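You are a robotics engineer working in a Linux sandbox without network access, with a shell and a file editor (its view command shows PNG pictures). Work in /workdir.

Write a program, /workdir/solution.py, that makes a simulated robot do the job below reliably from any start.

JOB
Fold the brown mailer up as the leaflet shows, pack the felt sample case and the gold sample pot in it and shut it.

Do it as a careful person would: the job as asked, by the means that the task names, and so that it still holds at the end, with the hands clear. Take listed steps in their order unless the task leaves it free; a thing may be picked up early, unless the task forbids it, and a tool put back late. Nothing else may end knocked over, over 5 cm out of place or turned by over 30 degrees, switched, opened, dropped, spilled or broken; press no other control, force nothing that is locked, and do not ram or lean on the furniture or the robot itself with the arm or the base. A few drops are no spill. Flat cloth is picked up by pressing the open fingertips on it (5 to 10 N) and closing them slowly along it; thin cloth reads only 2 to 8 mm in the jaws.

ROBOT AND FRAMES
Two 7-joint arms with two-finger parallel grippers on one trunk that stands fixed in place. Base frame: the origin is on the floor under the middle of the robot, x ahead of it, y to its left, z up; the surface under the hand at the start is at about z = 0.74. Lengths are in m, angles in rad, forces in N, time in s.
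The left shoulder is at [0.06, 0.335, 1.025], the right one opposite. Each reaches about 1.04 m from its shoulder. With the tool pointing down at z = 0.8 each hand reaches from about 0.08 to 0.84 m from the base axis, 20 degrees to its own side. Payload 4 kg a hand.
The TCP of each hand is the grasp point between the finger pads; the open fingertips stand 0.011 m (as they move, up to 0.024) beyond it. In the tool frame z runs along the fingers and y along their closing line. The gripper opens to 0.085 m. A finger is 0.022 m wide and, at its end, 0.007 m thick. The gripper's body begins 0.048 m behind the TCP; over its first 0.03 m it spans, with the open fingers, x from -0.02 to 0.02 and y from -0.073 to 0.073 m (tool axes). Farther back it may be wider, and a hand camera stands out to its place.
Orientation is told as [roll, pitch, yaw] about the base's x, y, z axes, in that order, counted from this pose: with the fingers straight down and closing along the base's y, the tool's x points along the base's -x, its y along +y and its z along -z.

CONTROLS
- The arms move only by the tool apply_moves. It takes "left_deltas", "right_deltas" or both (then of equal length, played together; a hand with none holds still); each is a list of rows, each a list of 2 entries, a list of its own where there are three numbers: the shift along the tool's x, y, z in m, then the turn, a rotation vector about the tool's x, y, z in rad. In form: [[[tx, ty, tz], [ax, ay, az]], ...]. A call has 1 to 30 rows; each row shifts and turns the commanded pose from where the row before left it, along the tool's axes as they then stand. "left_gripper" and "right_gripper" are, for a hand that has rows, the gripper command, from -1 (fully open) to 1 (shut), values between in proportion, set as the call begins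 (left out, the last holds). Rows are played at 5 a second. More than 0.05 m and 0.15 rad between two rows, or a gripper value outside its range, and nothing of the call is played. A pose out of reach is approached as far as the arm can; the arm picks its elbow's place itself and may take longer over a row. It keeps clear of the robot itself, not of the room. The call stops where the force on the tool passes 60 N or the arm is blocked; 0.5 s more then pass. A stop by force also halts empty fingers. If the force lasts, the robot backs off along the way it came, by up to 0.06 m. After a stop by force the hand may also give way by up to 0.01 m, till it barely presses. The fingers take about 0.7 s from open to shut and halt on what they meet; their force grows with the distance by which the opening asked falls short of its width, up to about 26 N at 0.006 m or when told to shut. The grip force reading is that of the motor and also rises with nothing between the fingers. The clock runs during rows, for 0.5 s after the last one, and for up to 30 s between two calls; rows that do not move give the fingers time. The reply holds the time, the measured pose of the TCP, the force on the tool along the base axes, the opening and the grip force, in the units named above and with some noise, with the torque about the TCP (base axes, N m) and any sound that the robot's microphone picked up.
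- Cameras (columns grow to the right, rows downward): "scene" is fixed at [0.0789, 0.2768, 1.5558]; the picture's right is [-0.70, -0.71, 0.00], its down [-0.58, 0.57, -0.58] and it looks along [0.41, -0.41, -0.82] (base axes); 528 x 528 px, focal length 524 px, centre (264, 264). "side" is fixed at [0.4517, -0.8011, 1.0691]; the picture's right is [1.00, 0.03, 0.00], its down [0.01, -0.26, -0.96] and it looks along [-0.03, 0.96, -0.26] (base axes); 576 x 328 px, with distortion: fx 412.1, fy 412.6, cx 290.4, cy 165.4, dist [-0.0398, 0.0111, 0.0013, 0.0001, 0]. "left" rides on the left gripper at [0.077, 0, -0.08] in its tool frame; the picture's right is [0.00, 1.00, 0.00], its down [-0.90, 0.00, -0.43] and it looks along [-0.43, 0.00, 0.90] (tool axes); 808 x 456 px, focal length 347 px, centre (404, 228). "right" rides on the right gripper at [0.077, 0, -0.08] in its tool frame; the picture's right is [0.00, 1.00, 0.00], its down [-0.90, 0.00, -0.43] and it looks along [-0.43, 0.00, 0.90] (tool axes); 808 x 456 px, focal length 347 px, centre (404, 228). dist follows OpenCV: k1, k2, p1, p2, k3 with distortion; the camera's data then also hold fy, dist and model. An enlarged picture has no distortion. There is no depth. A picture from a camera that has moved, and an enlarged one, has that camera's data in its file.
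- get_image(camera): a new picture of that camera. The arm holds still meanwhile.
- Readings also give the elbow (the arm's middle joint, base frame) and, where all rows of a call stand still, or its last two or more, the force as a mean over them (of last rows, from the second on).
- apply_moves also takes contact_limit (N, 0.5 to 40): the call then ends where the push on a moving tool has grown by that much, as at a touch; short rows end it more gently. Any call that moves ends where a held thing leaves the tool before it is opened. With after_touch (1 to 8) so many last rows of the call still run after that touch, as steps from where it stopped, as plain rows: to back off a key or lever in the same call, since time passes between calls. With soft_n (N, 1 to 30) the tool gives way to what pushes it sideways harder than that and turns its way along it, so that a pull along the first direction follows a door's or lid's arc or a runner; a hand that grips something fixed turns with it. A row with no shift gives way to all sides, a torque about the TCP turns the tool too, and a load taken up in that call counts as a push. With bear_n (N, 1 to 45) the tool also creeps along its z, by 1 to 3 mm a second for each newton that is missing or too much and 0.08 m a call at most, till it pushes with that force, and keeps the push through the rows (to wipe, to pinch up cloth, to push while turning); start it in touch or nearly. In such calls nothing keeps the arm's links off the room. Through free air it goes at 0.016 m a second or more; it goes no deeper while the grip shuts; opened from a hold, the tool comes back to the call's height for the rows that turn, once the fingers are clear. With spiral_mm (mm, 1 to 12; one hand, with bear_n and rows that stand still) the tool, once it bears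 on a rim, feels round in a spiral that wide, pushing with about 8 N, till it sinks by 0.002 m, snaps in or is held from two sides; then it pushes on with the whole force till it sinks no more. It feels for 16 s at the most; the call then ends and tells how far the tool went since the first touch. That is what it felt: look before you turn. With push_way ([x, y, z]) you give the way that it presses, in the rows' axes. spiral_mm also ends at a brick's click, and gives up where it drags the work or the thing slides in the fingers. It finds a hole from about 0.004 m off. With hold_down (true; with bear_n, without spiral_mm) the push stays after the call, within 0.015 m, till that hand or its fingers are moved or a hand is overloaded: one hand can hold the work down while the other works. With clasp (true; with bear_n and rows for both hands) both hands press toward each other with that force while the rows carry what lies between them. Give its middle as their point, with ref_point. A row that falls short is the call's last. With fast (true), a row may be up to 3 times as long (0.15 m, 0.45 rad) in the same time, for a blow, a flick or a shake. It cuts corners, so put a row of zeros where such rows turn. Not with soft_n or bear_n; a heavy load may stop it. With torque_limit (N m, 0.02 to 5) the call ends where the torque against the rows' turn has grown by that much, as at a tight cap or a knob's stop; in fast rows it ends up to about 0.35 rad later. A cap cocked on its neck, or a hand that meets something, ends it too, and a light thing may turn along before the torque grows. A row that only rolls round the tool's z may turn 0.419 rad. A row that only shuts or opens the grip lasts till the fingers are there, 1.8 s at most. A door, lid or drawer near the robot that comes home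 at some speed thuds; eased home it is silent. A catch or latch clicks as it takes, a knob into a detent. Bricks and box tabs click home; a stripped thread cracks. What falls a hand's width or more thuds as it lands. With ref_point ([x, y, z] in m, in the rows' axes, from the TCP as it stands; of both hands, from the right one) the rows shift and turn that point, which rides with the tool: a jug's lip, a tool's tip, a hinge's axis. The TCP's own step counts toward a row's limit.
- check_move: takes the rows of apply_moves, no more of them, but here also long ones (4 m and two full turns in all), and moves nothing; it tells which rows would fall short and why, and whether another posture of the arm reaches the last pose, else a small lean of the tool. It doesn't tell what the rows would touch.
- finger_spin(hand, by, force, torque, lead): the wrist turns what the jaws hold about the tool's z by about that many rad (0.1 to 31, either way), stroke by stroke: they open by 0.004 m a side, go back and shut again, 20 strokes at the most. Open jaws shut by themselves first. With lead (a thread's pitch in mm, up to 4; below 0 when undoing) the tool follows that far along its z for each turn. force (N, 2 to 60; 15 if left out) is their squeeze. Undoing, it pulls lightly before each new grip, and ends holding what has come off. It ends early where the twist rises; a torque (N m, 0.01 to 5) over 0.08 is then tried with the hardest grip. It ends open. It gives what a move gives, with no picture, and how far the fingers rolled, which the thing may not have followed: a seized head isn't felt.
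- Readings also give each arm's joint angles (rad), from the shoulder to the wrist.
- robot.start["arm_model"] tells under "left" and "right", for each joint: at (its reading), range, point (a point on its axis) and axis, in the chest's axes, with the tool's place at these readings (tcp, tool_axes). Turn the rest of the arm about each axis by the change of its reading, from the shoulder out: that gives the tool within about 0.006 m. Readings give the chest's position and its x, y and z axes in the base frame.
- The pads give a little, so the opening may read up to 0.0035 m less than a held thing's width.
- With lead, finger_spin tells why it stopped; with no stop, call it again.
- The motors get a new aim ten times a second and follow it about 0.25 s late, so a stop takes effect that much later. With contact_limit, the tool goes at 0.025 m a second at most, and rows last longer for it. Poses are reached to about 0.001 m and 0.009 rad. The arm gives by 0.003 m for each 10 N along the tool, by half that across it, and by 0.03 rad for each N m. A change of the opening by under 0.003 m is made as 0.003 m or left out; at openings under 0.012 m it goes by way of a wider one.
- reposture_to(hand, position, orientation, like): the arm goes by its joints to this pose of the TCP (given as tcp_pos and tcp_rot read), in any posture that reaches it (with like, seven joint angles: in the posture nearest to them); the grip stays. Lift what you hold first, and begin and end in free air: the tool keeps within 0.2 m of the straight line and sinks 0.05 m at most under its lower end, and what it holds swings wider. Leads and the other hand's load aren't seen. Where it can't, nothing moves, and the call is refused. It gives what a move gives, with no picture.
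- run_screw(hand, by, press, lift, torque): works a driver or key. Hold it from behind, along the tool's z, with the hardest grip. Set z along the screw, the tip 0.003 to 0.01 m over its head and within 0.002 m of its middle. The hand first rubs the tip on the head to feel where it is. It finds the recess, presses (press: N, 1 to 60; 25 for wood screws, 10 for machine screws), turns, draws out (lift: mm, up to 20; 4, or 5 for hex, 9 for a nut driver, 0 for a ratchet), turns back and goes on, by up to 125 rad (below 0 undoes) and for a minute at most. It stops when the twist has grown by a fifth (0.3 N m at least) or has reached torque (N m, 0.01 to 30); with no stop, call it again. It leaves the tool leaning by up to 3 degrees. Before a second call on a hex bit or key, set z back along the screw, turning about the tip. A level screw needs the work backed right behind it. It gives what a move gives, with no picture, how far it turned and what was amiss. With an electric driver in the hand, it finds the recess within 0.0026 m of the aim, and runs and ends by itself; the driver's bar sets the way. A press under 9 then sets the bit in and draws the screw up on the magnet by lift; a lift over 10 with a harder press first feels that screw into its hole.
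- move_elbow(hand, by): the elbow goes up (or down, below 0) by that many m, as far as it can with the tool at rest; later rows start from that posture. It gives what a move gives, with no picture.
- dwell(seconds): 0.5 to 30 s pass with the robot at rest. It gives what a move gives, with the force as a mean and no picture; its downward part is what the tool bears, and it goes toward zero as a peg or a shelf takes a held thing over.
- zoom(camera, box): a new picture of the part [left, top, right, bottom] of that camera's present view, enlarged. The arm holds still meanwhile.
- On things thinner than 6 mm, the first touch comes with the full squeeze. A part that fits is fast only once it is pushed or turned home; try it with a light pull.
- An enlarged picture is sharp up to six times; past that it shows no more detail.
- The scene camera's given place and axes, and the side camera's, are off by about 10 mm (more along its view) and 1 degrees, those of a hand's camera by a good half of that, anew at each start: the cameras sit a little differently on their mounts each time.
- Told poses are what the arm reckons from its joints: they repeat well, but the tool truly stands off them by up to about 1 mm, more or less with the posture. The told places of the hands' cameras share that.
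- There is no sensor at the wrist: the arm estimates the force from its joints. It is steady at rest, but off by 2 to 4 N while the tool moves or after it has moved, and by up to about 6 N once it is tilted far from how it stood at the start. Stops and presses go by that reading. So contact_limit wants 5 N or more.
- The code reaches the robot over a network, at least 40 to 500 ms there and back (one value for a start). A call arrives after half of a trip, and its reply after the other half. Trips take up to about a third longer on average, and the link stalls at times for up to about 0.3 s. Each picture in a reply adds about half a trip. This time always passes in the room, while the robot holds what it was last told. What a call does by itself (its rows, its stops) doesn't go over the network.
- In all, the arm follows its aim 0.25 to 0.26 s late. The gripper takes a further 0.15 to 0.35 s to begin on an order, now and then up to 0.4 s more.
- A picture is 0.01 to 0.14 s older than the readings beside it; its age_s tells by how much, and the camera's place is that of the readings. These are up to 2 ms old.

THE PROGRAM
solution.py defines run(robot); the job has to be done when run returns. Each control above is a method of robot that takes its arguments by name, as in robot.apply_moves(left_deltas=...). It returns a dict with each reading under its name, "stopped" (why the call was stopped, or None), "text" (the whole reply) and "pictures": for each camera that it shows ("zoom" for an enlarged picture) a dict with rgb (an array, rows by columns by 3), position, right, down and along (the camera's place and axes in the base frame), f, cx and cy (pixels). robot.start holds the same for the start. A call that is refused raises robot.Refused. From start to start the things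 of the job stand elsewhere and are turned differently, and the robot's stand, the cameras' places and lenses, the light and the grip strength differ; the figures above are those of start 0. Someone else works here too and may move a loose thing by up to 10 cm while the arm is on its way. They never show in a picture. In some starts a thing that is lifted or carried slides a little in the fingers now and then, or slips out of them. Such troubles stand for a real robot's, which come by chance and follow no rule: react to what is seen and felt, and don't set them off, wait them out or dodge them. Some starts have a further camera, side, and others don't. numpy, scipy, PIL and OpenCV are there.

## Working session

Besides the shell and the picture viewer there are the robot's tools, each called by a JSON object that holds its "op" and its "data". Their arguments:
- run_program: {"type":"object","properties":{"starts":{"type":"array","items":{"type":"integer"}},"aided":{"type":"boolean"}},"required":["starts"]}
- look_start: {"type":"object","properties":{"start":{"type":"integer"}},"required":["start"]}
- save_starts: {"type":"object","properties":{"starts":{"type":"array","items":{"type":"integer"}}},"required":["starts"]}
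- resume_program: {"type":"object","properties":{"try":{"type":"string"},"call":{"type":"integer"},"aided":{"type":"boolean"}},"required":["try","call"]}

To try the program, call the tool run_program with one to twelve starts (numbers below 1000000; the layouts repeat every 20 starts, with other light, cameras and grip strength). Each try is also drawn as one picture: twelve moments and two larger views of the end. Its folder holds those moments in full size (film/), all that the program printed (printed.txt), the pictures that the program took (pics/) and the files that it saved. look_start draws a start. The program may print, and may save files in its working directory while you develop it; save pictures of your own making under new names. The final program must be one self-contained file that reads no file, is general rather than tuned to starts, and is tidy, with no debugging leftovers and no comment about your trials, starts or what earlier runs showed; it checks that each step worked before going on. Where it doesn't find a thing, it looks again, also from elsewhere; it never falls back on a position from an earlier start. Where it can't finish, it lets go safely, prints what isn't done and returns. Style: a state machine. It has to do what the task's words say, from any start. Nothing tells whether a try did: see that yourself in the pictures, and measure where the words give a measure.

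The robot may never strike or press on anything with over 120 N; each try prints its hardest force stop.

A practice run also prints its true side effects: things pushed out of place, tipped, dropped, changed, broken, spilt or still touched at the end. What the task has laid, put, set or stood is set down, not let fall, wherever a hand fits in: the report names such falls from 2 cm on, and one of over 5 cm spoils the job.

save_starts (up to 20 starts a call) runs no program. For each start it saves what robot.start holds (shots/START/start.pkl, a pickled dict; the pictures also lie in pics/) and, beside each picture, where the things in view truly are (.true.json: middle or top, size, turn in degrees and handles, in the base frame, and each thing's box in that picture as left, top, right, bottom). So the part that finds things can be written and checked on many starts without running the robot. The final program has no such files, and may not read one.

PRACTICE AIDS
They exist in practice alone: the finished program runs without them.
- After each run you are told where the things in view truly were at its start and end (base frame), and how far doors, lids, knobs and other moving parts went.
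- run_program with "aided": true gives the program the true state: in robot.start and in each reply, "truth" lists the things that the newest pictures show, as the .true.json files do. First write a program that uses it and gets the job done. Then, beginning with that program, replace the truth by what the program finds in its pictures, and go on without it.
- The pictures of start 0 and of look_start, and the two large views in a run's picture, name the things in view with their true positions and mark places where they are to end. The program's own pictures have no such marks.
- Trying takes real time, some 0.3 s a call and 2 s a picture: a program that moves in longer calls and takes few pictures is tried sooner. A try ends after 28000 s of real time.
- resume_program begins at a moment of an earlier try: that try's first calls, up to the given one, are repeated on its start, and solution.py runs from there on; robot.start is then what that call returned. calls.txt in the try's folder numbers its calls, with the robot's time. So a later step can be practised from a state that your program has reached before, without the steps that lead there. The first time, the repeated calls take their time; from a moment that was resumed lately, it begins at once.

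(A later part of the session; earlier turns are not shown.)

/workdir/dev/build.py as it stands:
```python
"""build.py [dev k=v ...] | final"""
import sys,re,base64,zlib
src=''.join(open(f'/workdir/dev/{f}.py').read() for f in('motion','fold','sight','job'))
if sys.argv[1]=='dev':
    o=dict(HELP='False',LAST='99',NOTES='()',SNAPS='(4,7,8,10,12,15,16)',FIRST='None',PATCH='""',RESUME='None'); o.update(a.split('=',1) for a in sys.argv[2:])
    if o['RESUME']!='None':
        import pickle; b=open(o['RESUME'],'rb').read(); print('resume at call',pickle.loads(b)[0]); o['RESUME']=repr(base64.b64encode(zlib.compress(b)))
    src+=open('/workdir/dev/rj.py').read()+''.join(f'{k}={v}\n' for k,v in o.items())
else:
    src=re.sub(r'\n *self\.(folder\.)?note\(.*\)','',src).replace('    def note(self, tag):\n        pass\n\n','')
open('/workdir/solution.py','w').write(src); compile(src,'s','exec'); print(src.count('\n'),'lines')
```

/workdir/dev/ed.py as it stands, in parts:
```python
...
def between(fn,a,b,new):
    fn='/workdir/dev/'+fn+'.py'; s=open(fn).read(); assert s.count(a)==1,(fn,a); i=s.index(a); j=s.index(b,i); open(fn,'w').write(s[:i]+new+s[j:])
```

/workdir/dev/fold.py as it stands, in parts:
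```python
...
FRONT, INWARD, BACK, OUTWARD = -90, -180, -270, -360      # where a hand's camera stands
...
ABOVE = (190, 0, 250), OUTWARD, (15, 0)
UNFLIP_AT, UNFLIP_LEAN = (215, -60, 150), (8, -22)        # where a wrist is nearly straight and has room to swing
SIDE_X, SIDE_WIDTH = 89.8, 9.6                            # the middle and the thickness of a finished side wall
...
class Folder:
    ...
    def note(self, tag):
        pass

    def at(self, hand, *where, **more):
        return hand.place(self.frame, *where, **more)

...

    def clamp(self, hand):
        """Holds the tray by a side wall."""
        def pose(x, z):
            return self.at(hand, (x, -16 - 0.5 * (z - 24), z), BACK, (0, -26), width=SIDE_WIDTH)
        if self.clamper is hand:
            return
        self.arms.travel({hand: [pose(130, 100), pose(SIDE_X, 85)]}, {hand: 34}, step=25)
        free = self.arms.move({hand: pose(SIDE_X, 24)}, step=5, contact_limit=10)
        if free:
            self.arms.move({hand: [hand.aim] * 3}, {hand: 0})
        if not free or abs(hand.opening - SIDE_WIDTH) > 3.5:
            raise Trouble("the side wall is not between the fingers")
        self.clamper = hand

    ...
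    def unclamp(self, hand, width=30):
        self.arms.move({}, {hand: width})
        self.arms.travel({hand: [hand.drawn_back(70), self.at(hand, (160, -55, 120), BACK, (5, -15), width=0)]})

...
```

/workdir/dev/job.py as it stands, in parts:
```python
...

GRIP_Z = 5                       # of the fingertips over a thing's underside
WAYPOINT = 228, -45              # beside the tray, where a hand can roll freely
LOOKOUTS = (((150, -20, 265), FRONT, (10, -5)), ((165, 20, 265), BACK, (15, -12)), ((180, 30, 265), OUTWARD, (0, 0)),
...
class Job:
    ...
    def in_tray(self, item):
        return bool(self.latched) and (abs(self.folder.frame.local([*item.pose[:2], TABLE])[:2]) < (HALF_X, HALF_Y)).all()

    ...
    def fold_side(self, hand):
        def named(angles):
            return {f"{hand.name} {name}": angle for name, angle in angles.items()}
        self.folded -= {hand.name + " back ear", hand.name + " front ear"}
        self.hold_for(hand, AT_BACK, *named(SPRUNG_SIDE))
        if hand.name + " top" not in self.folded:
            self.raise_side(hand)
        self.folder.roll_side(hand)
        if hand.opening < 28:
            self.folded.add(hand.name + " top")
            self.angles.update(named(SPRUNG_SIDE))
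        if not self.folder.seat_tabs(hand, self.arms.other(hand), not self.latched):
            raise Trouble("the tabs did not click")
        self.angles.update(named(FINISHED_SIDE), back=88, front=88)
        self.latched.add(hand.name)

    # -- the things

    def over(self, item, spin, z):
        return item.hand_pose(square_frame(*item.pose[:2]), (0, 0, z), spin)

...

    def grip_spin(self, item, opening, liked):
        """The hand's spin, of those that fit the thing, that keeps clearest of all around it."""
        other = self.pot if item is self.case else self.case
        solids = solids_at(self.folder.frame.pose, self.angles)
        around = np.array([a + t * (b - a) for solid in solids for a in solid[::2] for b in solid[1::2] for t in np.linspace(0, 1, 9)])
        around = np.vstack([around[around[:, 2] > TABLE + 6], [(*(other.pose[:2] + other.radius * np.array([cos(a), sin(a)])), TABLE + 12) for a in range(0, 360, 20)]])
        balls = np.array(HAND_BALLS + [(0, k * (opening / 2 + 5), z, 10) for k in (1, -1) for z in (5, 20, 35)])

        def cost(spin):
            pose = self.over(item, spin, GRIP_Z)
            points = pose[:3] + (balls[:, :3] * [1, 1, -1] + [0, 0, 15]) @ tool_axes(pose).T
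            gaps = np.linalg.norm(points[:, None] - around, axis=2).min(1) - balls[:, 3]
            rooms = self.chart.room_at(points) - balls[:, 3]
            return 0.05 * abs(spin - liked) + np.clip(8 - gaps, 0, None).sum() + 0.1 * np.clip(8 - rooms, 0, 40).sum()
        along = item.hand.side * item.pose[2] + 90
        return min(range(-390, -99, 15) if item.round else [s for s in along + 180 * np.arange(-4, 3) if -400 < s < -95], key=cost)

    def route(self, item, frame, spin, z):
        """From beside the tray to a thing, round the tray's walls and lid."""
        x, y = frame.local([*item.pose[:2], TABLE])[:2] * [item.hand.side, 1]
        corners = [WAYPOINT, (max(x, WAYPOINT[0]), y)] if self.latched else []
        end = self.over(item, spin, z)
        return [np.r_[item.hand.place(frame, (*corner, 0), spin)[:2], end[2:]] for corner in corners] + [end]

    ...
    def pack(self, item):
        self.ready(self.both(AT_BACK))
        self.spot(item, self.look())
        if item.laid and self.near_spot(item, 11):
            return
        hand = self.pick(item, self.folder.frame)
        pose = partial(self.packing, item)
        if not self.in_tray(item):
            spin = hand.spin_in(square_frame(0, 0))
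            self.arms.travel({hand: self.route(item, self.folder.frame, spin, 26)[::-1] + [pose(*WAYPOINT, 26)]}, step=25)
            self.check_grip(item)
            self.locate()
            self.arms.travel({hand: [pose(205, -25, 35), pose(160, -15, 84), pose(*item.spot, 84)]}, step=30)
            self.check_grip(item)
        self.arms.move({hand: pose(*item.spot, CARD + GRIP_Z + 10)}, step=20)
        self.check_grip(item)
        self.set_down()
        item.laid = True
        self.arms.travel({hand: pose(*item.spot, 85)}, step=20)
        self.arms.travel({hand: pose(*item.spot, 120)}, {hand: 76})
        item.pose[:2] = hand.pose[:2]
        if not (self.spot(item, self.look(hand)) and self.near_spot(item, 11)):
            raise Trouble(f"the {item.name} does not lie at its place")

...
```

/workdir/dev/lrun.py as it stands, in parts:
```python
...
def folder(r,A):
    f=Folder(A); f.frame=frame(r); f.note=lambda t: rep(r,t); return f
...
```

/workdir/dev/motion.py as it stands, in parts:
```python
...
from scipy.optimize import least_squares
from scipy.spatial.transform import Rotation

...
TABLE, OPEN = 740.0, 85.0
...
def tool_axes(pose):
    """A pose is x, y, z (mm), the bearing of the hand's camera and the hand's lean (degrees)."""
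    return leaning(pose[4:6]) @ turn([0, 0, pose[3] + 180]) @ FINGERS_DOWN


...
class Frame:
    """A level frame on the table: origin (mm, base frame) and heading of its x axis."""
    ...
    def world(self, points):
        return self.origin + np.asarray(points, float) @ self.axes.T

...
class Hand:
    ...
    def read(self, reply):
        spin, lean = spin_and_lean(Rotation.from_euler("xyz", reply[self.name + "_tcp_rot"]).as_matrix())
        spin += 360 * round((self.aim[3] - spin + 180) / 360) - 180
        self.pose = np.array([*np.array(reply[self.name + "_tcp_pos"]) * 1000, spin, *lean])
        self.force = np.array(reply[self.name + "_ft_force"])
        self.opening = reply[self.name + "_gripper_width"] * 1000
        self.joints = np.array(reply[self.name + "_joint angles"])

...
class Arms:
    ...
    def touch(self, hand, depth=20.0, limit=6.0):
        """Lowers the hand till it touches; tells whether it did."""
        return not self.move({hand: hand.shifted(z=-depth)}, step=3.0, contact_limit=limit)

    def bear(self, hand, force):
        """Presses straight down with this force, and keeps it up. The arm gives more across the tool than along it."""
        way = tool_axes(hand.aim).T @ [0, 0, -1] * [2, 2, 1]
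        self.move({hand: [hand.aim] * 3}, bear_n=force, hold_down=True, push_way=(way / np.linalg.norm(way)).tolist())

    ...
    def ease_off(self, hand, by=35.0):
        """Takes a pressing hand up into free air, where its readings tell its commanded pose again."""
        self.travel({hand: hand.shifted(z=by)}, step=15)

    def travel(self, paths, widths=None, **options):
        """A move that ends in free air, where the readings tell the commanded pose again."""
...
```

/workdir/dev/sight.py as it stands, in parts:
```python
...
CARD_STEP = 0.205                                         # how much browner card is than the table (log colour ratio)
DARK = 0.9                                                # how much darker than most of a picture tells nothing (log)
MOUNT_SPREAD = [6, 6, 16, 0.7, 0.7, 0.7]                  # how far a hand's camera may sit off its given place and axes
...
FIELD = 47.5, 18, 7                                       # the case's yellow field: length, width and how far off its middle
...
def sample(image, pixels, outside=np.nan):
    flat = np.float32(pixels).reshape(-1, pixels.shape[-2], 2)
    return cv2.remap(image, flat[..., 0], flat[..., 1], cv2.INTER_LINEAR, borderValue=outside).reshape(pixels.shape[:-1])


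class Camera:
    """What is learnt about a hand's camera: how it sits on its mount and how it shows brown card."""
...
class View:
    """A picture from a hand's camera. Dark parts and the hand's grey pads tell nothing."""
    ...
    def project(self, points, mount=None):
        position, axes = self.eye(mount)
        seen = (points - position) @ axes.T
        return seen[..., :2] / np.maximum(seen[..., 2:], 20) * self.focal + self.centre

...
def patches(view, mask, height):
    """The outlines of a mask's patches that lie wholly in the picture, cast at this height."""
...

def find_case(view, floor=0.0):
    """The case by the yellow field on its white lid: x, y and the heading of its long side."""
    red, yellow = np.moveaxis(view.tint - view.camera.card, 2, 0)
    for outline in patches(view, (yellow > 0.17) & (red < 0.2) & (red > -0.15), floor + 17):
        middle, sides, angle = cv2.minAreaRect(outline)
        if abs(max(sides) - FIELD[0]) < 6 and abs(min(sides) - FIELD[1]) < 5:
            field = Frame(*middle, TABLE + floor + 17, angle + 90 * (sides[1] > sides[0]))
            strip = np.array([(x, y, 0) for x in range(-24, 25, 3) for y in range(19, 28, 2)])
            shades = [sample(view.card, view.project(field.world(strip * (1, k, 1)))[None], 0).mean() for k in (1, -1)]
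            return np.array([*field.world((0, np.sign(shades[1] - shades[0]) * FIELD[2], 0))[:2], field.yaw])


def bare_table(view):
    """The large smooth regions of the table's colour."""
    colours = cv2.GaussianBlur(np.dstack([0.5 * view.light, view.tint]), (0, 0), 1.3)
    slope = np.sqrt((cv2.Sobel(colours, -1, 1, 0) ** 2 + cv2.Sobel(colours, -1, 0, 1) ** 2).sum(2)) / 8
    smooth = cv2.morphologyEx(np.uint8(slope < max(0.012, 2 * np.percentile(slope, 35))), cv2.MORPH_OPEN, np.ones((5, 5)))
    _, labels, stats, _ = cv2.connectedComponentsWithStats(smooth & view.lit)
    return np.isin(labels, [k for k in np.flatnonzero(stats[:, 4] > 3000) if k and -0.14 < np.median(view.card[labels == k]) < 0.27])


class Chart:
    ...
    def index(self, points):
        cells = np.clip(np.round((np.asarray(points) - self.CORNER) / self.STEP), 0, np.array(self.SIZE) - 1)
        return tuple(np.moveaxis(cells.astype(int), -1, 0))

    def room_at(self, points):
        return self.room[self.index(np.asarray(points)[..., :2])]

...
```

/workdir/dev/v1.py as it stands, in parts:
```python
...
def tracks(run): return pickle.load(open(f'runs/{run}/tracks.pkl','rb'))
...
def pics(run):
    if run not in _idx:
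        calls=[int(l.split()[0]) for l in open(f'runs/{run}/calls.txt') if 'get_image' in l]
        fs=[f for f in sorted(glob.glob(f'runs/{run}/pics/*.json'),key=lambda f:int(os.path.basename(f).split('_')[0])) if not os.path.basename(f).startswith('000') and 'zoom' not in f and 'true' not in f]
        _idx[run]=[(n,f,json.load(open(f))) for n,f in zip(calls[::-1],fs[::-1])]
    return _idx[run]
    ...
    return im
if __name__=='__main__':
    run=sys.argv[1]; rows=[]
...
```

```bash
cd /workdir; grep -n "" runs/062_start603/log.txt | sed -n '/^[0-9]*:7 /,/TROUBLE/p' | grep -v "^[0-9]*:  \(touch\|press\|open\|shut\) " | bash /tmp/lg | cut -c1-150 | head -60; grep -n -B3 -A4 "22.5 73.4" runs/062_start603/log.txt | cut -c1-120; ls runs/062_start603/pics | grep left.png | tail -22 | tr '\n' ' '
```

```text
51:7 ight ears in #205 t313 [457 -54] -89.0 0 front83 back80 rfe69 rbe65 lfe-42 lbe-34 L[-3,3,33]w0 R[2,0,0]w0 E246 q6 [0.5 0.5]
52:    see #207 True 1 [ 0.4  0.5 -0.4] n241 e1.1 b0.000 d0.1 1.1s
53:  lifted   #210 t323 [457 -53] -89.0 0 front83 back80 rfe69 rbe65 rin63 lfe-42 lbe-34 L[-2,4,33]w0 R[0,-11,19]w86 E246 q6 [0.5 0.7] missr[0,-6,7,0,
54:  pinched  #214 t329 [457 -53] -89.0 0 front83 back80 rfe69 rbe65 rout9 rtop12 rin68 lfe-42 lbe-34 L[-3,4,33]w0 R[0,0,1]w3 E246 q6 [0.5 0.7]
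55:  raised   #216 t333 [458 -55] -89.0 1 front84 back82 rtop-3 rin-14 lfe-41 lbe-32 L[-3,2,33]w0 R[2,-2,-11]w3 E247 q6 [0.5 0.5]
56:  eased    #217 t334 [458 -55] -89.0 0 front84 back82 rtop-3 rin-14 lfe-41 lbe-32 L[-4,3,32]w0 R[2,0,-8]w3 E246 q6 [0.5 0.5]
57:  regrip   #221 t341 [458 -55] -89.0 0 front84 back82 rin-3 lfe-41 lbe-32 L[-2,3,32]w0 R[1,-1,1]w3 E246 q6 [0.5 0.5]
58:  bent     #222 t344 [458 -55] -89.0 0 front84 back82 rfe69 rbe65 rout20 rtop69 rin13 lfe-41 lbe-32 L[-2,3,32]w0 R[1,-4,5]w4 E246 q6 [0.5 0.9] miss
59:  opened   #223 t346 [458 -55] -89.0 0 front84 back82 rfe69 rbe65 rout24 rtop51 rin18 lfe-41 lbe-32 L[-2,3,32]w0 R[0,-1,2]w24 E246 q6 [0.5 0.9] mis
60:  pushed   #224 t348 [458 -55] -89.0 0 front81 back79 rfe84 rbe82 rout64 rtop37 rin9 lfe-41 lbe-32 L[-2,3,32]w0 R[2,-2,-2]w24 E246 q6 [0.5 0.7]
61:  left     #225 t350 [458 -55] -89.0 0 front81 back79 rfe77 rbe75 rtop34 rin7 lfe-41 lbe-32 L[-2,3,32]w0 R[0,-1,-1]w24 E246 q6 [0.5 0.9]
62:  outside  #226 t351 [458 -55] -89.0 0 front81 back79 rfe77 rbe75 rout44 rtop34 rin7 lfe-41 lbe-32 L[-2,3,33]w0 R[2,0,2]w48 E246 q6 [0.5 0.9]
64:  = shut   top64.3 in115.5 tabx86.9 z3.5 f82.1 b81.6 tilt0 edge(-29.9,0.3) F[-2, 3, 33] w9.1 clicks0
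66:  = open   top58.8 in112.1 tabx77.9 z4.9 f82.1 b81.9 tilt0 edge(-33.2,45.0) F[0, 0, -1] w14.8 clicks0
67:  # 242 move_e l E 254 [ 0.3  0.6 -0.4  2.1 -0.5  0.2  3. ]
68:  propped  #243 t376 [464 -58] -92.0 0 front92 back82 rtop59 rin113 lfe-41 L[-1,0,-1]w0 R[2,0,1]w15 E308 q6 [ 0.2 -0.1]
69:  # 245 move_e l E 280 [ 0.3  0.4 -0.3  1.9 -0.4  0.7  2.8]
70:  propped  #249 t384 [458 -57] -89.0 0 front92 lid2 tuck4 rtop59 rin112 lbe-31 L[0,1,-2]w0 R[1,1,-2]w15 E304 q6 [ 0.6 -0.1]
72:  = shut   top60.3 in119.3 tabx86.9 z4.0 f91.5 b90.9 tilt0 edge(-30.5,86.1) F[-1, 0, -2] w9.1 clicks0
73:  # 255 move_e l E 230 [ 0.4  0.7 -0.2  2.   1.2 -0.4  1.4]
75:  = touch  top60.5 in119.1 tabx86.9 z3.9 f91.5 b90.9 tilt0 edge(85.8,64.1) F[1, 2, -1] w9.1 clicks0
77:  = press  top61.7 in118.0 tabx86.9 z3.8 f91.5 b90.9 tilt1 edge(77.4,52.8) F[3, 2, -1] w9.1 clicks0
79:  = open   top59.3 in111.9 tabx78.2 z4.8 f91.4 b90.8 tilt0 edge(73.2,34.5) F[1, 1, -3] w14.3 clicks0
81:  = shut   top59.8 in119.8 tabx86.9 z4.0 f91.4 b90.4 tilt0 edge(85.4,105.6) F[0, 0, -3] w9.1 clicks0
83:  = touch  top60.2 in119.3 tabx86.8 z4.0 f91.4 b90.4 tilt0 edge(91.0,63.0) F[1, -2, -1] w9.1 clicks0
85:  = press  top60.5 in119.0 tabx86.8 z4.0 f91.4 b90.4 tilt0 edge(90.1,61.1) F[0, -2, 16] w9.1 clicks0
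87:  = open   top66.6 in113.3 tabx86.9 z3.3 f91.4 b90.4 tilt0 edge(89.9,60.4) F[0, -2, 19] w14.8 clicks0
89:  = press  top67.9 in111.8 tabx86.6 z3.2 f91.4 b90.4 tilt0 edge(90.0,60.2) F[0, -2, 23] w14.8 clicks0
91:  = shut   top68.3 in111.7 tabx86.9 z3.1 f91.4 b90.4 tilt0 edge(90.4,61.4) F[1, -3, 8] w9.1 clicks0
93:  = press  top68.3 in111.7 tabx86.9 z3.1 f91.4 b90.4 tilt0 edge(90.2,60.4) F[0, -3, 23] w9.1 clicks0
95:  = open   top69.1 in110.6 tabx86.5 z3.0 f91.4 b90.4 tilt0 edge(90.3,60.2) F[-1, -1, 28] w14.3 clicks0
97:  = press  top69.4 in110.2 tabx86.4 z3.0 f91.4 b90.4 tilt0 edge(90.4,60.0) F[-2, -1, 32] w14.3 clicks0
99:  = shut   top68.8 in111.2 tabx86.9 z3.1 f91.4 b90.4 tilt0 edge(90.9,61.1) F[1, -3, 8] w9.1 clicks0
101:  = press  top68.9 in111.1 tabx86.9 z3.0 f91.4 b90.4 tilt0 edge(90.5,60.3) F[0, -3, 27] w9.1 clicks0
103:  = open   top69.3 in109.2 tabx85.3 z3.0 f91.4 b90.4 tilt0 edge(90.7,60.1) F[-1, -2, 35] w14.3 clicks0
105:  = press  top69.4 in109.1 tabx85.3 z3.0 f91.4 b90.4 tilt0 edge(90.6,60.0) F[-1, -2, 39] w14.3 clicks0
107:  = shut   top69.3 in110.8 tabx86.9 z3.0 f91.4 b90.4 tilt0 edge(90.8,61.0) F[2, -4, 8] w9.1 clicks0
109:  = shut   top68.8 in111.2 tabx86.9 z3.1 f91.4 b90.4 tilt0 edge(90.6,79.4) F[1, 0, -3] w9.1 clicks0
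111:  = touch  top68.5 in111.5 tabx86.9 z3.1 f91.4 b90.4 tilt0 edge(89.3,63.3) F[0, 0, 0] w9.1 clicks0
113:  = press  top68.4 in111.6 tabx86.9 z3.1 f91.4 b90.4 tilt0 edge(88.8,61.5) F[0, -2, 14] w9.1 clicks0
115:  = open   top69.3 in110.4 tabx86.5 z3.0 f91.4 b90.4 tilt0 edge(88.9,61.1) F[0, -3, 18] w14.3 clicks0
117:  = press  top70.0 in109.4 tabx86.2 z2.9 f91.4 b90.4 tilt0 edge(89.1,60.8) F[0, -2, 22] w14.3 clicks0
119:  = shut   top69.7 in110.4 tabx86.9 z3.0 f91.4 b90.4 tilt0 edge(89.0,61.0) F[0, -2, 8] w9.1 clicks0
121:  = press  top69.7 in110.3 tabx86.8 z3.0 f91.4 b90.4 tilt0 edge(89.1,60.8) F[0, -2, 24] w9.1 clicks0
123:  = open   top70.1 in109.4 tabx86.3 z2.9 f91.4 b90.4 tilt0 edge(89.1,60.7) F[0, -3, 27] w14.3 clicks0
125:  = press  top70.6 in108.6 tabx85.9 z2.9 f91.4 b90.4 tilt0 edge(89.2,60.6) F[0, -3, 31] w14.3 clicks0
127:  = shut   top70.0 in110.0 tabx86.8 z2.9 f91.4 b90.4 tilt0 edge(89.5,60.8) F[1, -4, 7] w9.1 clicks0
129:  = press  top70.1 in110.0 tabx86.9 z2.9 f91.4 b90.4 tilt0 edge(89.6,60.6) F[0, -2, 28] w9.1 clicks0
131:  = open   top70.7 in108.4 tabx85.8 z2.9 f91.4 b90.4 tilt0 edge(89.5,60.2) F[-2, -1, 35] w14.8 clicks0
133:  = press  top71.1 in107.8 tabx85.6 z2.8 f91.4 b90.4 tilt0 edge(89.8,60.2) F[-1, -2, 38] w14.8 clicks0
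135:  = shut   top70.0 in110.1 tabx86.9 z2.9 f91.4 b90.4 tilt0 edge(89.8,60.8) F[3, -4, 8] w9.1 clicks0
137:  = shut   top69.5 in110.6 tabx86.9 z3.0 f91.4 b90.4 tilt0 edge(89.1,79.1) F[1, 1, -4] w9.1 clicks0
139:  = touch  top69.2 in110.8 tabx86.8 z3.0 f91.4 b90.4 tilt0 edge(84.7,62.1) F[0, 1, -2] w9.1 clicks0
141:  = press  top69.4 in110.7 tabx86.9 z3.0 f91.4 b90.4 tilt0 edge(81.6,57.8) F[0, 4, 12] w9.1 clicks0
143:  = open   top64.0 in107.8 tabx78.5 z4.2 f91.4 b90.3 tilt0 edge(72.9,33.3) F[-1, -1, -3] w14.8 clicks0
145:  = shut   top64.0 in115.8 tabx86.9 z3.6 f91.4 b90.3 tilt0 edge(85.7,103.7) F[2, 0, -3] w9.1 clicks0
147:  = touch  top63.9 in115.9 tabx86.9 z3.6 f91.4 b90.3 tilt0 edge(91.1,62.8) F[0, 0, 0] w9.1 clicks0
149:  = press  top64.0 in115.8 tabx86.9 z3.6 f91.4 b90.3 tilt0 edge(89.9,61.1) F[-2, -1, 14] w9.1 clicks0
151:  = open   top68.0 in111.9 tabx86.8 z3.1 f91.4 b90.3 tilt0 edge(90.0,60.6) F[-1, -1, 19] w14.3 clicks0
153:  = press  top69.5 in109.4 tabx85.7 z3.0 f91.4 b90.3 tilt0 edge(90.0,60.4) F[-1, -1, 23] w14.3 clicks0
511_left.png 580_left.png 582_left.png 590_left.png 592_left.png 594_left.png 602_left.png 613_left.png 620_left.png 622_left.png 633_left.png 649_left.png 651_left.png 655_left.png 667_left.png 696_left.png 698_left.png 702_left.png 719_left.png 724_left.png 747_left.png 754_left.png 
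```

```bash
cd /workdir; grep -B3 -A3 "22.5 73.4" runs/062*/log.txt | cut -c1-150; cat > /tmp/close.py <<'E'
import sys,json,glob,numpy as np,pickle
from PIL import Image
run=sys.argv[1]; n=int(sys.argv[2])
L=[l.split() for l in open(run+'/calls.txt')]
print([l for l in L if l and l[0].isdigit() and abs(int(l[0])-n)<4])
E
python /tmp/close.py runs/062_start603 506; sed -n 1,12p dev/v1.py
```

```text
runs/062_start606/log.txt-  drawn    #497 t791 [448 -54] -90.0 0 front89 back90 rfe90 rbe90 rout90 rtop88 rin92 lfe90 lbe90 lout90 ltop89 lin90 L[-2,-
runs/062_start606/log.txt-    see #502 True 1 [-0.  -0.7 -0.3] n213 e0.7 b0.000 d0.1 0.3s
runs/062_start606/log.txt-    spot case True [451.  -26.3  16.5] [451. -26. 751.] -164.0 0
runs/062_start606/log.txt:  close True [22.5 73.4 10.7] #506 t800 [448 -54] -90.0 0 front89 back90 tuck3 rtop87 rin92 lfe90 lbe90 lout90 ltop89 lin90 
runs/062_start606/log.txt-    spot case True [451.4 -26.8  16. ] [451. -26. 751.] -164.0 0
runs/062_start606/log.txt-    spot case True [451.3 -26.3  15.7] [451. -26. 751.] -164.0 0
runs/062_start606/log.txt-  close False [0. 0. 0.] #511 t805 [448 -54] -90.0 0 front89 back90 tuck3 rtop87 rin92 lfe90 lbe90 lout90 ltop89 lin90 L[-1,
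[['503', '754.3', 's', 'apply_moves'], ['504', '755.6', 's', 'apply_moves'], ['505', '756.9', 's', 'apply_moves'], ['506', '758.2', 's', 'apply_moves'], ['507', '759.6', 's', 'apply_moves'], ['508', '761.1', 's', 'apply_moves'], ['509', '763.7', 's', 'apply_moves']]
"""offline tracks: helpers"""
import sys,pickle,json,glob,os; sys.path.insert(0,'dev')
for _f in('motion','fold','sight','job'): exec(compile(open(f'dev/{_f}.py').read(),f'dev/{_f}.py','exec'))
from PIL import Image
def tracks(run): return pickle.load(open(f'runs/{run}/tracks.pkl','rb'))
_idx={}
def pics(run):
    if run not in _idx:
        calls=[int(l.split()[0]) for l in open(f'runs/{run}/calls.txt') if 'get_image' in l]
        fs=[f for f in sorted(glob.glob(f'runs/{run}/pics/*.json'),key=lambda f:int(os.path.basename(f).split('_')[0])) if not os.path.basename(f).startswith('000') and 'zoom' not in f and 'true' not in f]
        _idx[run]=[(n,f,json.load(open(f))) for n,f in zip(calls[::-1],fs[::-1])]
    return _idx[run]
```

```bash
cd /workdir; sed -n '/^11 /,/^12 /p' runs/062_start606/log.txt | bash /tmp/lg | cut -c1-140; python - <<'E'
import sys; sys.argv=['x']
src=open('dev/v1.py').read().split("if __name__")[0]
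print(src[src.index('def pics'):][420:1400])
E
```

```text
11  sample case #413 t660 [442 -54] -89.0 0 tuck4 L[0,-2,-1]w77 R[0,-1,0]w0 E262 q6 [0.4 0.3]
  # 418 repost l E 290 [ 0.8  0.1  0.3  2.3 -0.3  0.3 -0.2]
    spot  pot False [ 606. -299.  748.] -4.0 0
    spot  pot True [ 606.1 -299.     0. ] [ 606. -299.  748.] -4.0 0
  close True [-0.3 -0.2  0. ] #427 t680 [442 -54] -89.0 0 tuck4 L[-2,0,-1]w77 R[0,1,0]w76 E300 q6 [0.3 0.3]
  close True [0.7 1.3 0. ] #429 t682 [442 -54] -89.0 0 tuck4 L[-1,0,0]w77 R[1,-1,1]w76 E291 q6 [0.3 1.1]
  picked   #431 t686 [442 -54] -89.0 0 tuck4 L[-1,0,-1]w77 R[1,0,-1]w44 E291 q6 [0.3 1.1]
    see #434 False 2 [ 87.9 -22.8  64.7] n2 e0.0 b0.405 d32.8 1.0s
TROUBLE the mailer is not as expected
trouble    #435 t690 [383 -47] -126.0 0 L[-1,0,0]w77 R[0,1,1]w44 E291 q6 [0.3 0.8]
    q [ 0.8  0.1  0.3  2.3 -0.3  0.3 -0.2] [-0.5  0.8 -1.   2.2  1.2  0.8  0.9]
  # 442 move_e l E 366 [ 0.9 -0.1  0.3  2.2 -0.   0.7 -0.6]
    spot case True [381.6 -19.6  91.7] [443. -28. 751.] -160.0 0
    spot case True [443.5 -28.   20.3] [443. -28. 751.] -160.0 0
    spot case True [458.8 -25.3  14.8] [458. -25. 751.] -165.0 0
    spot case True [458.9 -25.2  14.8] [458. -25. 751.] -165.0 0
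  drawn    #483 t768 [448 -55] -90.0 0 L[0,1,4]w0 R[0,-1,5]w10 E366 q6 [ 0.3 -0.2]
    spot case True [438.6 -32.9  16.3] [439. -33. 751.] -164.0 0
  drawn    #497 t791 [448 -54] -90.0 0 L[-2,-1,4]w0 R[0,-1,1]w10 E190 q6 [ 0.7 -0.2]
    spot case True [451.  -26.3  16.5] [451. -26. 751.] -164.0 0
  close True [22.5 73.4 10.7] #506 t800 [448 -54] -90.0 0 tuck3 L[-1,0,0]w53 R[0,0,1]w30 E194 q6 [ 0.9 -0.2]
    spot case True [451.4 -26.8  16. ] [451. -26. 751.] -164.0 0
    spot case True [451.3 -26.3  15.7] [451. -26. 751.] -164.0 0
  close False [0. 0. 0.] #511 t805 [448 -54] -90.0 0 tuck3 L[-1,-1,-1]w53 R[0,0,1]w30 E188 q6 [0.9 0.4]
  close False [0. 0. 0.] #512 t808 [448 -54] -90.0 0 L[0,-1,-2]w53 R[0,0,1]w30 E150 q6 [0.7 0.4]
  picked   #514 t811 [448 -54] -90.0 0 L[1,0,-2]w42 R[0,0,1]w30 E154 q6 [0.7 0.4]
    spot case True [448.7 -27.5  19. ] [449. -27. 751.] -160.0 0
11  sample case #521 t820 [448 -54] -90.0 0 tuck3 L[0,-2,0]w77 R[0,0,1]w30 E190 q6 [0.7 0.4]
  # 526 repost l E 294 [ 0.7  0.2  0.2  2.3 -0.3  0.3 -0.2]
    spot  pot True [ 399.2 -283.5    0. ] [ 400. -284.  748.] 35.0 0
    spot  pot True [ 400.1 -284.3    0. ] [ 400. -284.  748.] 35.0 0
  close True [-0.5  0.1  0. ] #535 t838 [448 -54] -90.0 0 L[-2,-1,-1]w77 R[1,0,1]w76 E298 q6 [0.3 0.4]
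  close True [0.5 1.4 0. ] #537 t840 [448 -54] -90.0 0 L[-2,-1,-1]w77 R[0,0,1]w76 E292 q6 [0.3 0.4]
  picked   #539 t844 [448 -54] -90.0 0 L[-2,-1,-1]w77 R[0,0,0]w44 E292 q6 [0.3 0.4]
    spot  pot True [448.5 -93.1   0. ] [448. -91. 752.] 72.0 0
12 d sample pot #551 t859 [448 -54] -90.0 0 tuck3 L[-2,-1,-2]w77 R[2,0,0]w76 E292 q6 [0.3 0.4]
    return _idx[run]
def near(run,n,h):
    L=[(int(m[1]),int(m[2])) for l in open(f'runs/{run}/log.txt') if (m:=re.search(r'#(\d+) t.* '+h[0].upper()+r'\[.*?\]w(\d+)',l))]
    return {w for k,w in [x for x in L if x[0]<=n][-1:]+[x for x in L if x[0]>=n][:1]}
def views(run,t):
    C={h:Camera() for h in t['cal']}
    for h in C: vars(C[h]).update(t['cal'][h])
    V=[]
    for h,p,a in t['cams']:
        n,f,j=max(((n,f,j) for n,f,j in pics(run) if f.endswith(h+'.json') and n<=t['n'] and np.linalg.norm(np.array(j['position'])*1000-p)<0.6),key=lambda x:x[0])
        P={**j,'rgb':np.array(Image.open(f[:-4]+'png').convert('RGB'))}; v=View(P,C[h],[]); H=Hand(h)
        cam=np.array([[0,1,0],[-.9019,0,-.432],[-.432,0,.9019]]); R=v.axes.T@cam; sp,le=spin_and_lean(R@FINGERS_DOWN.T); H.pose=np.array([*(v.position-R@[77,0,-80]),sp-180,*le])
        def sc(w):
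            H.opening=w; m=v.silhouette(H.pads())>0; tip=tip_length(w)
            b=[H.pose[:3]+np.array([(x,k*(w/2+y
```

```bash
cd /workdir; cat > /tmp/fc.py <<'E'
import sys
exec(open('dev/v1.py').read().split('def near')[0])
def cands(view,floor):
    red, yellow = np.moveaxis(view.tint - view.camera.card, 2, 0)
    for outline in patches(view, (yellow > 0.17) & (red < 0.2) & (red > -0.15), floor + 17):
        middle, sides, angle = cv2.minAreaRect(outline)
        if abs(max(sides) - FIELD[0]) < 6 and abs(min(sides) - FIELD[1]) < 5:
            field = Frame(*middle, TABLE + floor + 17, angle + 90 * (sides[1] > sides[0]))
            strip = np.array([(x, y, 0) for x in range(-24, 25, 3) for y in range(19, 28, 2)])
            shades = [sample(view.card, view.project(field.world(strip * (1, k, 1)))[None], 0).mean() for k in (1, -1)]
            strip = np.array([(x, y, 0) for x in range(-21, 22, 3) for y in range(12, 27, 2)])
            med = [np.median(sample(view.card, view.project(field.world(strip * (1, k, 1)))[None], 0)) for k in (1, -1)]
            yield np.round(middle).astype(int),np.round(sides).astype(int),np.round(shades,2),np.round(med,2)
for run in sys.argv[1:]:
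    cal=tracks(run)[0]['cal']; rows=[]
    for n,f,j in pics(run):
        h=f.split('_')[-1][:-5]
        if h not in cal: continue
        C=Camera(); vars(C).update(cal[h]); v=View({**j,'rgb':np.array(Image.open(f[:-4]+'png').convert('RGB'))},C,[])
        rows+=[(n,h,*c) for c in cands(v,0)]
    m=np.array([min(r[4]) for r in rows]); print(run,len(rows),'shade min/med/max',np.percentile(m,[0,50,90]).round(2))
    for r in sorted(rows,key=lambda r:-min(r[4]))[:4]: print('   ',*r)
E
python /tmp/fc.py 062_start606 062_start611 059_start505 059_start517 051_start402 051_start409
```

```text
062_start606 55 shade min/med/max [-0.47 -0.26 -0.12]
    433 left [326 -74] [21 48] [1.9  1.37] [2.03 1.36]
    433 left [440 -31] [43 23] [1.25 1.73] [0.74 1.77]
    506 left [472  55] [43 14] [0.9  0.56] [1.31 0.22]
    387 right [384 -93] [14 49] [0.09 1.32] [0.09 1.36]
062_start611 31 shade min/med/max [-0.43 -0.36 -0.15]
    432 right [ 490 -130] [22 51] [2.13 1.76] [2.12 1.85]
    442 right [465 -28] [45 15] [-0.12 -0.05] [-0.26 -0.12]
    440 right [465 -28] [45 15] [-0.12 -0.06] [-0.25 -0.12]
    519 right [465 -28] [45 14] [-0.15  0.25] [-0.26 -0.13]
059_start505 21 shade min/med/max [-0.42 -0.34 -0.18]
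    519 left [ 515 -264] [20 48] [1.52 1.26] [1.67 1.3 ]
    214 left [ 510 -142] [15 51] [1.76 0.87] [1.74 1.26]
    451 right [452 -34] [46 16] [-0.18 -0.16] [-0.32 -0.22]
    529 right [451 -36] [45 15] [-0.19  0.15] [-0.33 -0.22]
059_start517 26 shade min/med/max [-0.45 -0.34 -0.16]
    253 right [ 438 -123] [47 22] [1.17 1.09] [1.21 1.2 ]
    381 left [402 -96] [20 45] [0.08 1.46] [0.41 1.62]
    383 left [ 401 -113] [48 18] [-0.14  1.87] [-0.01  1.81]
    409 right [453 -30] [45 15] [-0.19 -0.17] [-0.3  -0.21]
051_start402 19 shade min/med/max [-0.45 -0.33 -0.06]
    287 right [ 437 -157] [21 50] [1.5 1.4] [1.64 1.82]
    182 left [ 519 -150] [14 46] [1.73 0.13] [1.73 0.2 ]
    410 left [433  84] [47 18] [ 0.13 -0.11] [ 0.05 -0.18]
    407 left [432  85] [47 18] [ 0.1  -0.13] [ 0.06 -0.2 ]
051_start409 30 shade min/med/max [-0.45 -0.4  -0.22]
    474 right [461 -25] [44 13] [-0.21 -0.16] [-0.28 -0.21]
    547 right [460 -25] [44 13] [-0.22  0.15] [-0.31 -0.2 ]
    539 right [462 -25] [44 13] [-0.22  0.13] [-0.31 -0.21]
    472 right [461 -25] [44 13] [-0.22 -0.17] [-0.29 -0.22]
```

```bash
cd /workdir; python - <<'E'
import sys; sys.path.insert(0,'dev'); from ed import *
between('sight','def find_case(view, floor=0.0):','def bare_table(view):','''def find_case(view, floor=0.0):
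    """The case by the yellow field on its white lid: x, y and the heading of its long side."""
    red, yellow = np.moveaxis(view.tint - view.camera.card, 2, 0)
    strip, finds = np.array([(x, y, 0) for x in range(-24, 25, 3) for y in range(19, 28, 2)]), {}
    for outline in patches(view, (yellow > 0.17) & (red < 0.2) & (red > -0.15), floor + 17):
        middle, sides, angle = cv2.minAreaRect(outline)
        if abs(max(sides) - FIELD[0]) < 6 and abs(min(sides) - FIELD[1]) < 5:
            field = Frame(*middle, TABLE + floor + 17, angle + 90 * (sides[1] > sides[0]))
            shades = np.array([sample(view.card, view.project(field.world(strip * (1, k, 1)))[None]).mean() for k in (1, -1)])
            if shades.min() < WHITE:
                finds[shades.min()] = np.array([*field.world((0, np.sign(shades[1] - shades[0]) * FIELD[2], 0))[:2], field.yaw])
    return finds[min(finds)] if finds else None


''')
sub('sight','''DARK = 0.9  ''','''WHITE = 0.05                                              # the case's lid is less brown than this (table 0, card 1)
DARK = 0.9  ''')
sub('job','''    def grip_spin(self, item, opening, liked):
        """The hand's spin, of those that fit the thing, that keeps clearest of all around it."""''','''    def grip_spin(self, item, opening, liked):
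        """The hand's spin, of those that fit the thing, that keeps clearest of all around it and on its way to the tray."""''')
between('job','''        def cost(spin):
            pose = self.over(item, spin, GRIP_Z)''','''        along = item.hand.side''','''        def points(pose):
            return pose[:3] + (balls[:, :3] * [1, 1, -1] + [0, 0, 15]) @ tool_axes(pose).T

        def cost(spin):
            grip, way = self.over(item, spin, GRIP_Z), self.route(item, self.folder.frame, spin, CARRY_Z)
            poses = [grip] if self.in_tray(item) or not self.latched else [grip, *np.linspace(*way[:2], 10)]
            gaps = np.min([cdist(points(pose), around).min(1) for pose in poses], 0) - balls[:, 3]
            rooms = self.chart.room_at(points(grip)) - balls[:, 3]
            return 0.05 * abs(spin - liked) + np.clip(8 - gaps, 0, None).sum() + 0.1 * np.clip(8 - rooms, 0, 40).sum()
''')
sub('job','''GRIP_Z = 5                       # of the fingertips over a thing's underside
''','''GRIP_Z, CARRY_Z = 5, 26          # of the fingertips over a thing's underside, and over the table on the way
''')
sub('job','''self.route(item, self.folder.frame, spin, 26)[::-1] + [pose(*WAYPOINT, 26)]''','''self.route(item, self.folder.frame, spin, CARRY_Z)[::-1] + [pose(*WAYPOINT, CARRY_Z)]''')
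sub('motion','from scipy.spatial.transform','from scipy.spatial.distance import cdist\nfrom scipy.spatial.transform')
sub('fold','''    def clamp(self, hand):''','''    def press_home(self, hand):
        """Presses the top of a side wall flat, once its tabs are in their slots."""
        def pose(z):
            return self.at(hand, (SIDE_X - 4, -8, z), BACK, (0, -24), width=0)
        self.arms.travel({hand: [pose(110), pose(78)]}, {hand: 0})
        if self.arms.touch(hand, 18):
            self.arms.bear(hand, 38)
        self.note("home")
        self.arms.ease_off(hand, 30)
        self.arms.travel({hand: [pose(110), self.at(hand, *CLEAR, width=0)]})

    def clamp(self, hand):''')
sub('fold','''self.at(hand, (160, -55, 120), BACK, (5, -15), width=0)]})''','''self.at(hand, *CLEAR, width=0)]})''')
sub('fold','''UNFLIP_AT, UNFLIP_LEAN''' + ''' = (215''','''CLEAR = (160, -55, 120), BACK, (5, -15)
UNFLIP_AT, UNFLIP_LEAN = (215''')
sub('job','''        self.latched.add(hand.name)
''','''        self.latched.add(hand.name)
        self.folder.press_home(hand)
''')
E
cat > /tmp/fc2.py <<'E'
import sys,glob
exec(open('/tmp/fc.py').read().split('for run in sys.argv')[0])
allv=[]
for run in [os.path.basename(r) for r in sorted(glob.glob('runs/04[14]_*')+glob.glob('runs/05[19]_*')+glob.glob('runs/062_*'))]:
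    try: cal=tracks(run)[0]['cal']
    except Exception: continue
    rows=[]
    for n,f,j in pics(run):
        h=f.split('_')[-1][:-5]
        if h not in cal or (30<n<330): continue
        C=Camera(); vars(C).update(cal[h]); v=View({**j,'rgb':np.array(Image.open(f[:-4]+'png').convert('RGB'))},C,[])
        rows+=[(min(c[2]),n,*c[0]) for c in cands(v,0)]
    print(run[-3:],[(float(r[0]),*map(int,r[1:])) for r in sorted(rows)[::-1] if -0.12<r[0]<0.35][:4],end='; ')
E
python /tmp/fc2.py 2>&1 | tr -d ' ' | cut -c1-3000
```

```text
201[(0.11999999731779099,444,455,-18),(0.10000000149011612,446,455,-19),(0.09000000357627869,450,455,-18),(-0.07999999821186066,413,401,-27)];202[(-0.09000000357627869,432,285,-287)];204[(0.12999999523162842,454,454,-22),(0.12999999523162842,452,454,-22),(0.11999999731779099,450,454,-22),(0.10999999940395355,457,453,-22)];206[];207[];208[(-0.07000000029802322,387,396,-23)];216[(0.10000000149011612,400,409,-82),(-0.10000000149011612,399,407,-20)];217[(0.05999999865889549,562,376,-86)];309[];310[];311[(-0.03999999910593033,592,448,-69)];312[(-0.10999999940395355,388,414,-168)];313[];314[];318[(0.07000000029802322,395,409,-86)];319[(0.11999999731779099,490,454,3),(0.10999999940395355,492,453,3),(0.10000000149011612,496,453,3),(0.09000000357627869,449,406,-70)];400[(0.20999999344348907,421,408,-89),(0.1899999976158142,492,462,-14),(0.1899999976158142,490,462,-14),(0.18000000715255737,496,462,-14)];402[(-0.10999999940395355,410,433,84)];403[];407[(0.20000000298023224,478,459,-16),(0.1899999976158142,484,459,-17),(0.1899999976158142,480,459,-16)];409[];413[];414[(0.1899999976158142,471,452,-17),(0.1899999976158142,465,452,-17),(0.17000000178813934,467,452,-17),(-0.05999999865889549,496,453,-19)];416[(0.20999999344348907,387,400,-86),(-0.019999999552965164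,410,391,-19)];501[(0.05000000074505806,453,448,-17),(0.03999999910593033,455,448,-17),(0.029999999329447746,459,448,-17)];504[(0.09000000357627869,456,449,-17),(0.07999999821186066,460,449,-17),(0.07999999821186066,454,449,-17)];505[];508[];513[];515[];517[(0.07999999821186066,381,402,-96)];600[(0.1599999964237213,479,450,-15),(0.14000000059604645,485,450,-15),(0.07000000029802322,400,394,-98)];603[(0.07000000029802322,461,528,121),(-0.10999999940395355,369,426,-192)];606[(0.09000000357627869,387,384,-93),(-0.07000000029802322,528,393,-18),(-0.07999999821186066,466,389,-19)];610[(-0.09000000357627869,362,370,-21)];611[];612[(-0.07000000029802322,414,393,-20)];618[];619[(0.07000000029802322,522,447,2),(0.07000000029802322,518,447,2),(0.05999999865889549,516,447,2),(-0.10999999940395355,551,445,0)];
```

```bash
cd /workdir; python dev/build.py dev 'SNAPS=(8,10)' RESUME=runs/062_start619/state8.pkl LAST=10 "NOTES=('home',)"
```

```text
resume at call 221
1821 lines
```

{"op": "resume_program", "data": {"try": "062_start619", "call": 221, "aided": true}}

```text
start 619: the program ran to its end; ended at 676 s after 185 calls; force stops 0; side effects: none; picture: runs/063_start619/film.png
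truly, at the start (base frame, m): brown mailer middle [0.463, 0.068, 0.741], turned -67.0 degrees; felt sample case middle [0.516, 0.362, 0.748], turned 41.0 degrees; brown mailer inside top [0.467, 0.069, 0.743], turned -67.0 degrees; gold sample pot middle [0.634, -0.088, 0.748], turned 35.0 degrees; brown mailer right inner wall middle [0.536, -0.106, 0.741], turned to 0.0 degrees (shut 90.0, open 0.0); brown mailer right wall top middle [0.523, -0.076, 0.741], turned to 0.0 degrees (shut 90.0, open 0.0); brown mailer right outer wall middle [0.511, -0.046, 0.741], turned to -0.0 degrees (shut 90.0, open 0.0); brown mailer right front ear middle [0.429, -0.071, 0.741], turned to -0.0 degrees (shut 90.0, open 0.0); brown mailer right back ear middle [0.585, -0.006, 0.741], turned to 0.0 degrees (shut 90.0, open 0.0); brown mailer left lid wing middle [0.581, 0.229, 0.741], turned to 0.0 degrees (shut 90.0, open 0.0); brown mailer right lid wing middle [0.661, 0.038, 0.741], turned to 0.0 degrees (shut 90.0, open 0.0); brown mailer front wall middle [0.384, 0.035, 0.741], turned to 0.0 degrees (shut 90.0, open 0.0); brown mailer left back ear middle [0.497, 0.206, 0.741], turned to 0.0 degrees (shut 90.0, open 0.0); brown mailer back wall middle [0.542, 0.101, 0.741], turned to -0.0 degrees (shut 90.0, open 0.0); brown mailer left inner wall middle [0.39, 0.241, 0.741], turned to 0.0 degrees (shut 90.0, open 0.0); brown mailer left wall top middle [0.403, 0.211, 0.741], turned to 0.0 degrees (shut 90.0, open 0.0)
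truly, at the end (base frame, m): brown mailer middle [0.442, -0.029, 0.742], turned -90.0 degrees; felt sample case middle [0.516, 0.362, 0.748], turned 41.0 degrees; brown mailer inside top [0.446, -0.029, 0.743], turned -90.0 degrees; gold sample pot middle [0.38, -0.3, 0.748], turned 35.0 degrees; brown mailer lid middle [0.501, -0.03, 0.855], turned to -1.0 degrees (shut 90.0, open 0.0); brown mailer right lid wing middle [0.5, -0.133, 0.856], turned to 1.1 degrees (shut 90.0, open 0.0); brown mailer tuck flap middle [0.502, -0.03, 0.936], turned to 2.6 degrees (shut 90.0, open 0.0); brown mailer right wall top middle [0.441, -0.12, 0.801], turned to 86.1 degrees (shut 90.0, open 0.0); brown mailer back wall middle [0.499, -0.03, 0.771], turned to 89.2 degrees (shut 90.0, open 0.0); brown mailer right inner wall middle [0.441, -0.116, 0.772], turned to 93.2 degrees (shut 90.0, open 0.0); brown mailer right back ear middle [0.473, -0.12, 0.77], turned to 89.5 degrees (shut 90.0, open 0.0); brown mailer right outer wall middle [0.441, -0.123, 0.771], turned to 89.5 degrees (shut 90.0, open 0.0); brown mailer left wall top middle [0.443, 0.061, 0.8], turned to 94.9 degrees (shut 90.0, open 0.0); brown mailer right front ear middle [0.409, -0.119, 0.77], turned to 89.5 degrees (shut 90.0, open 0.0); brown mailer front wall middle [0.385, -0.029, 0.771], turned to 89.2 degrees (shut 90.0, open 0.0); brown mailer left front ear middle [0.411, 0.061, 0.77], turned to 89.5 degrees (shut 90.0, open 0.0)
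truly, parts that move: brown mailer right inner wall turns from 90 (shut) to 0 (open) degrees: 0 at the start, -12.2 to 116.2 on the way, 93.2 at the end; brown mailer right wall top turns from 90 (shut) to 0 (open) degrees: 0 at the start, -3.3 to 95.2 on the way, 86.1 at the end; brown mailer right outer wall turns from 90 (shut) to 0 (open) degrees: -0 at the start, -0.1 to 90.9 on the way, 89.5 at the end; brown mailer right front ear turns from 90 (shut) to 0 (open) degrees: -0 at the start, -78.1 to 137.8 on the way, 89.5 at the end; brown mailer right back ear turns from 90 (shut) to 0 (open) degrees: 0 at the start, -74.2 to 129.4 on the way, 89.5 at the end; brown mailer left lid wing turns from 90 (shut) to 0 (open) degrees: 0 at the start, -1.5 to 0.1 on the way, -1.4 at the end; brown mailer right lid wing turns from 90 (shut) to 0 (open) degrees: 0 at the start, 0 to 1.4 on the way, 1.1 at the end; brown mailer front wall turns from 90 (shut) to 0 (open) degrees: 0 at the start, 0 to 161.1 on the way, 89.2 at the end
```

```bash
cd /workdir; grep -B4 -A3 "^  home" runs/063_start619/log.txt | grep -v "^  \(shut\|press\|open\) " | cut -c1-200
```

```text
  = press  top80.1 in100.3 tabx86.9 z1.8 f87.9 b90.2 tilt0 edge(89.9,59.7) F[0, -2, 22] w14.4 clicks2
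  = shut   top78.9 in101.4 tabx86.8 z1.9 f88.0 b90.1 tilt0 edge(90.3,80.3) F[1, 1, 2] w9.6 clicks2
  home     #292 t475 [447 -33] -89.0 0 front88 back90 tuck4 rfe90 rbe90 rout90 rtop95 rin85 lbe-32 L[1,1,0]w0 R[4,1,30]w0 E205 q6 [-0.4 -0.4] missr[0,2,-4,0,-1,-1]
8 ight wall in #296 t480 [444 -36] -89.0 0 front88 back90 tuck3 rfe90 rbe90 rout90 rtop94 rin86 lbe-32 L[1,1,0]w0 R[2,2,0]w0 E170 q6 [-0.4 -0.4]
  # 298 repost l E 305 [ 0.9  0.1  0.5  2.4 -0.1  0.3  2.8]
  # 300 repost r E 305 [-0.6  0.1 -0.9  2.4  0.1  0.3 -0.3]
--
  = press  top90.4 in90.0 tabx86.8 z0.6 f89.0 b88.8 tilt0 edge(88.5,58.7) F[4, 7, 37] w14.8 clicks2
  = shut   top90.8 in89.7 tabx86.9 z0.5 f89.1 b89.0 tilt0 edge(90.3,78.9) F[2, 1, 1] w9.6 clicks2
  home     #402 t671 [445 -36] -89.0 0 front89 back89 tuck3 rtop86 lfe90 lbe90 lout90 ltop94 lin86 L[4,3,25]w0 R[2,2,2]w0 E289 q6 [-0.4  1.2] missl[0,-3,-3,0,-1,1]
10 left wall in #406 t676 [442 -29] -90.0 0 front89 back89 tuck3 rfe90 rbe90 rout90 rtop86 rin93 lfe90 ltop95 L[1,1,1]w0 R[1,1,2]w0 E291 q6 [-0.4  1.2]
```

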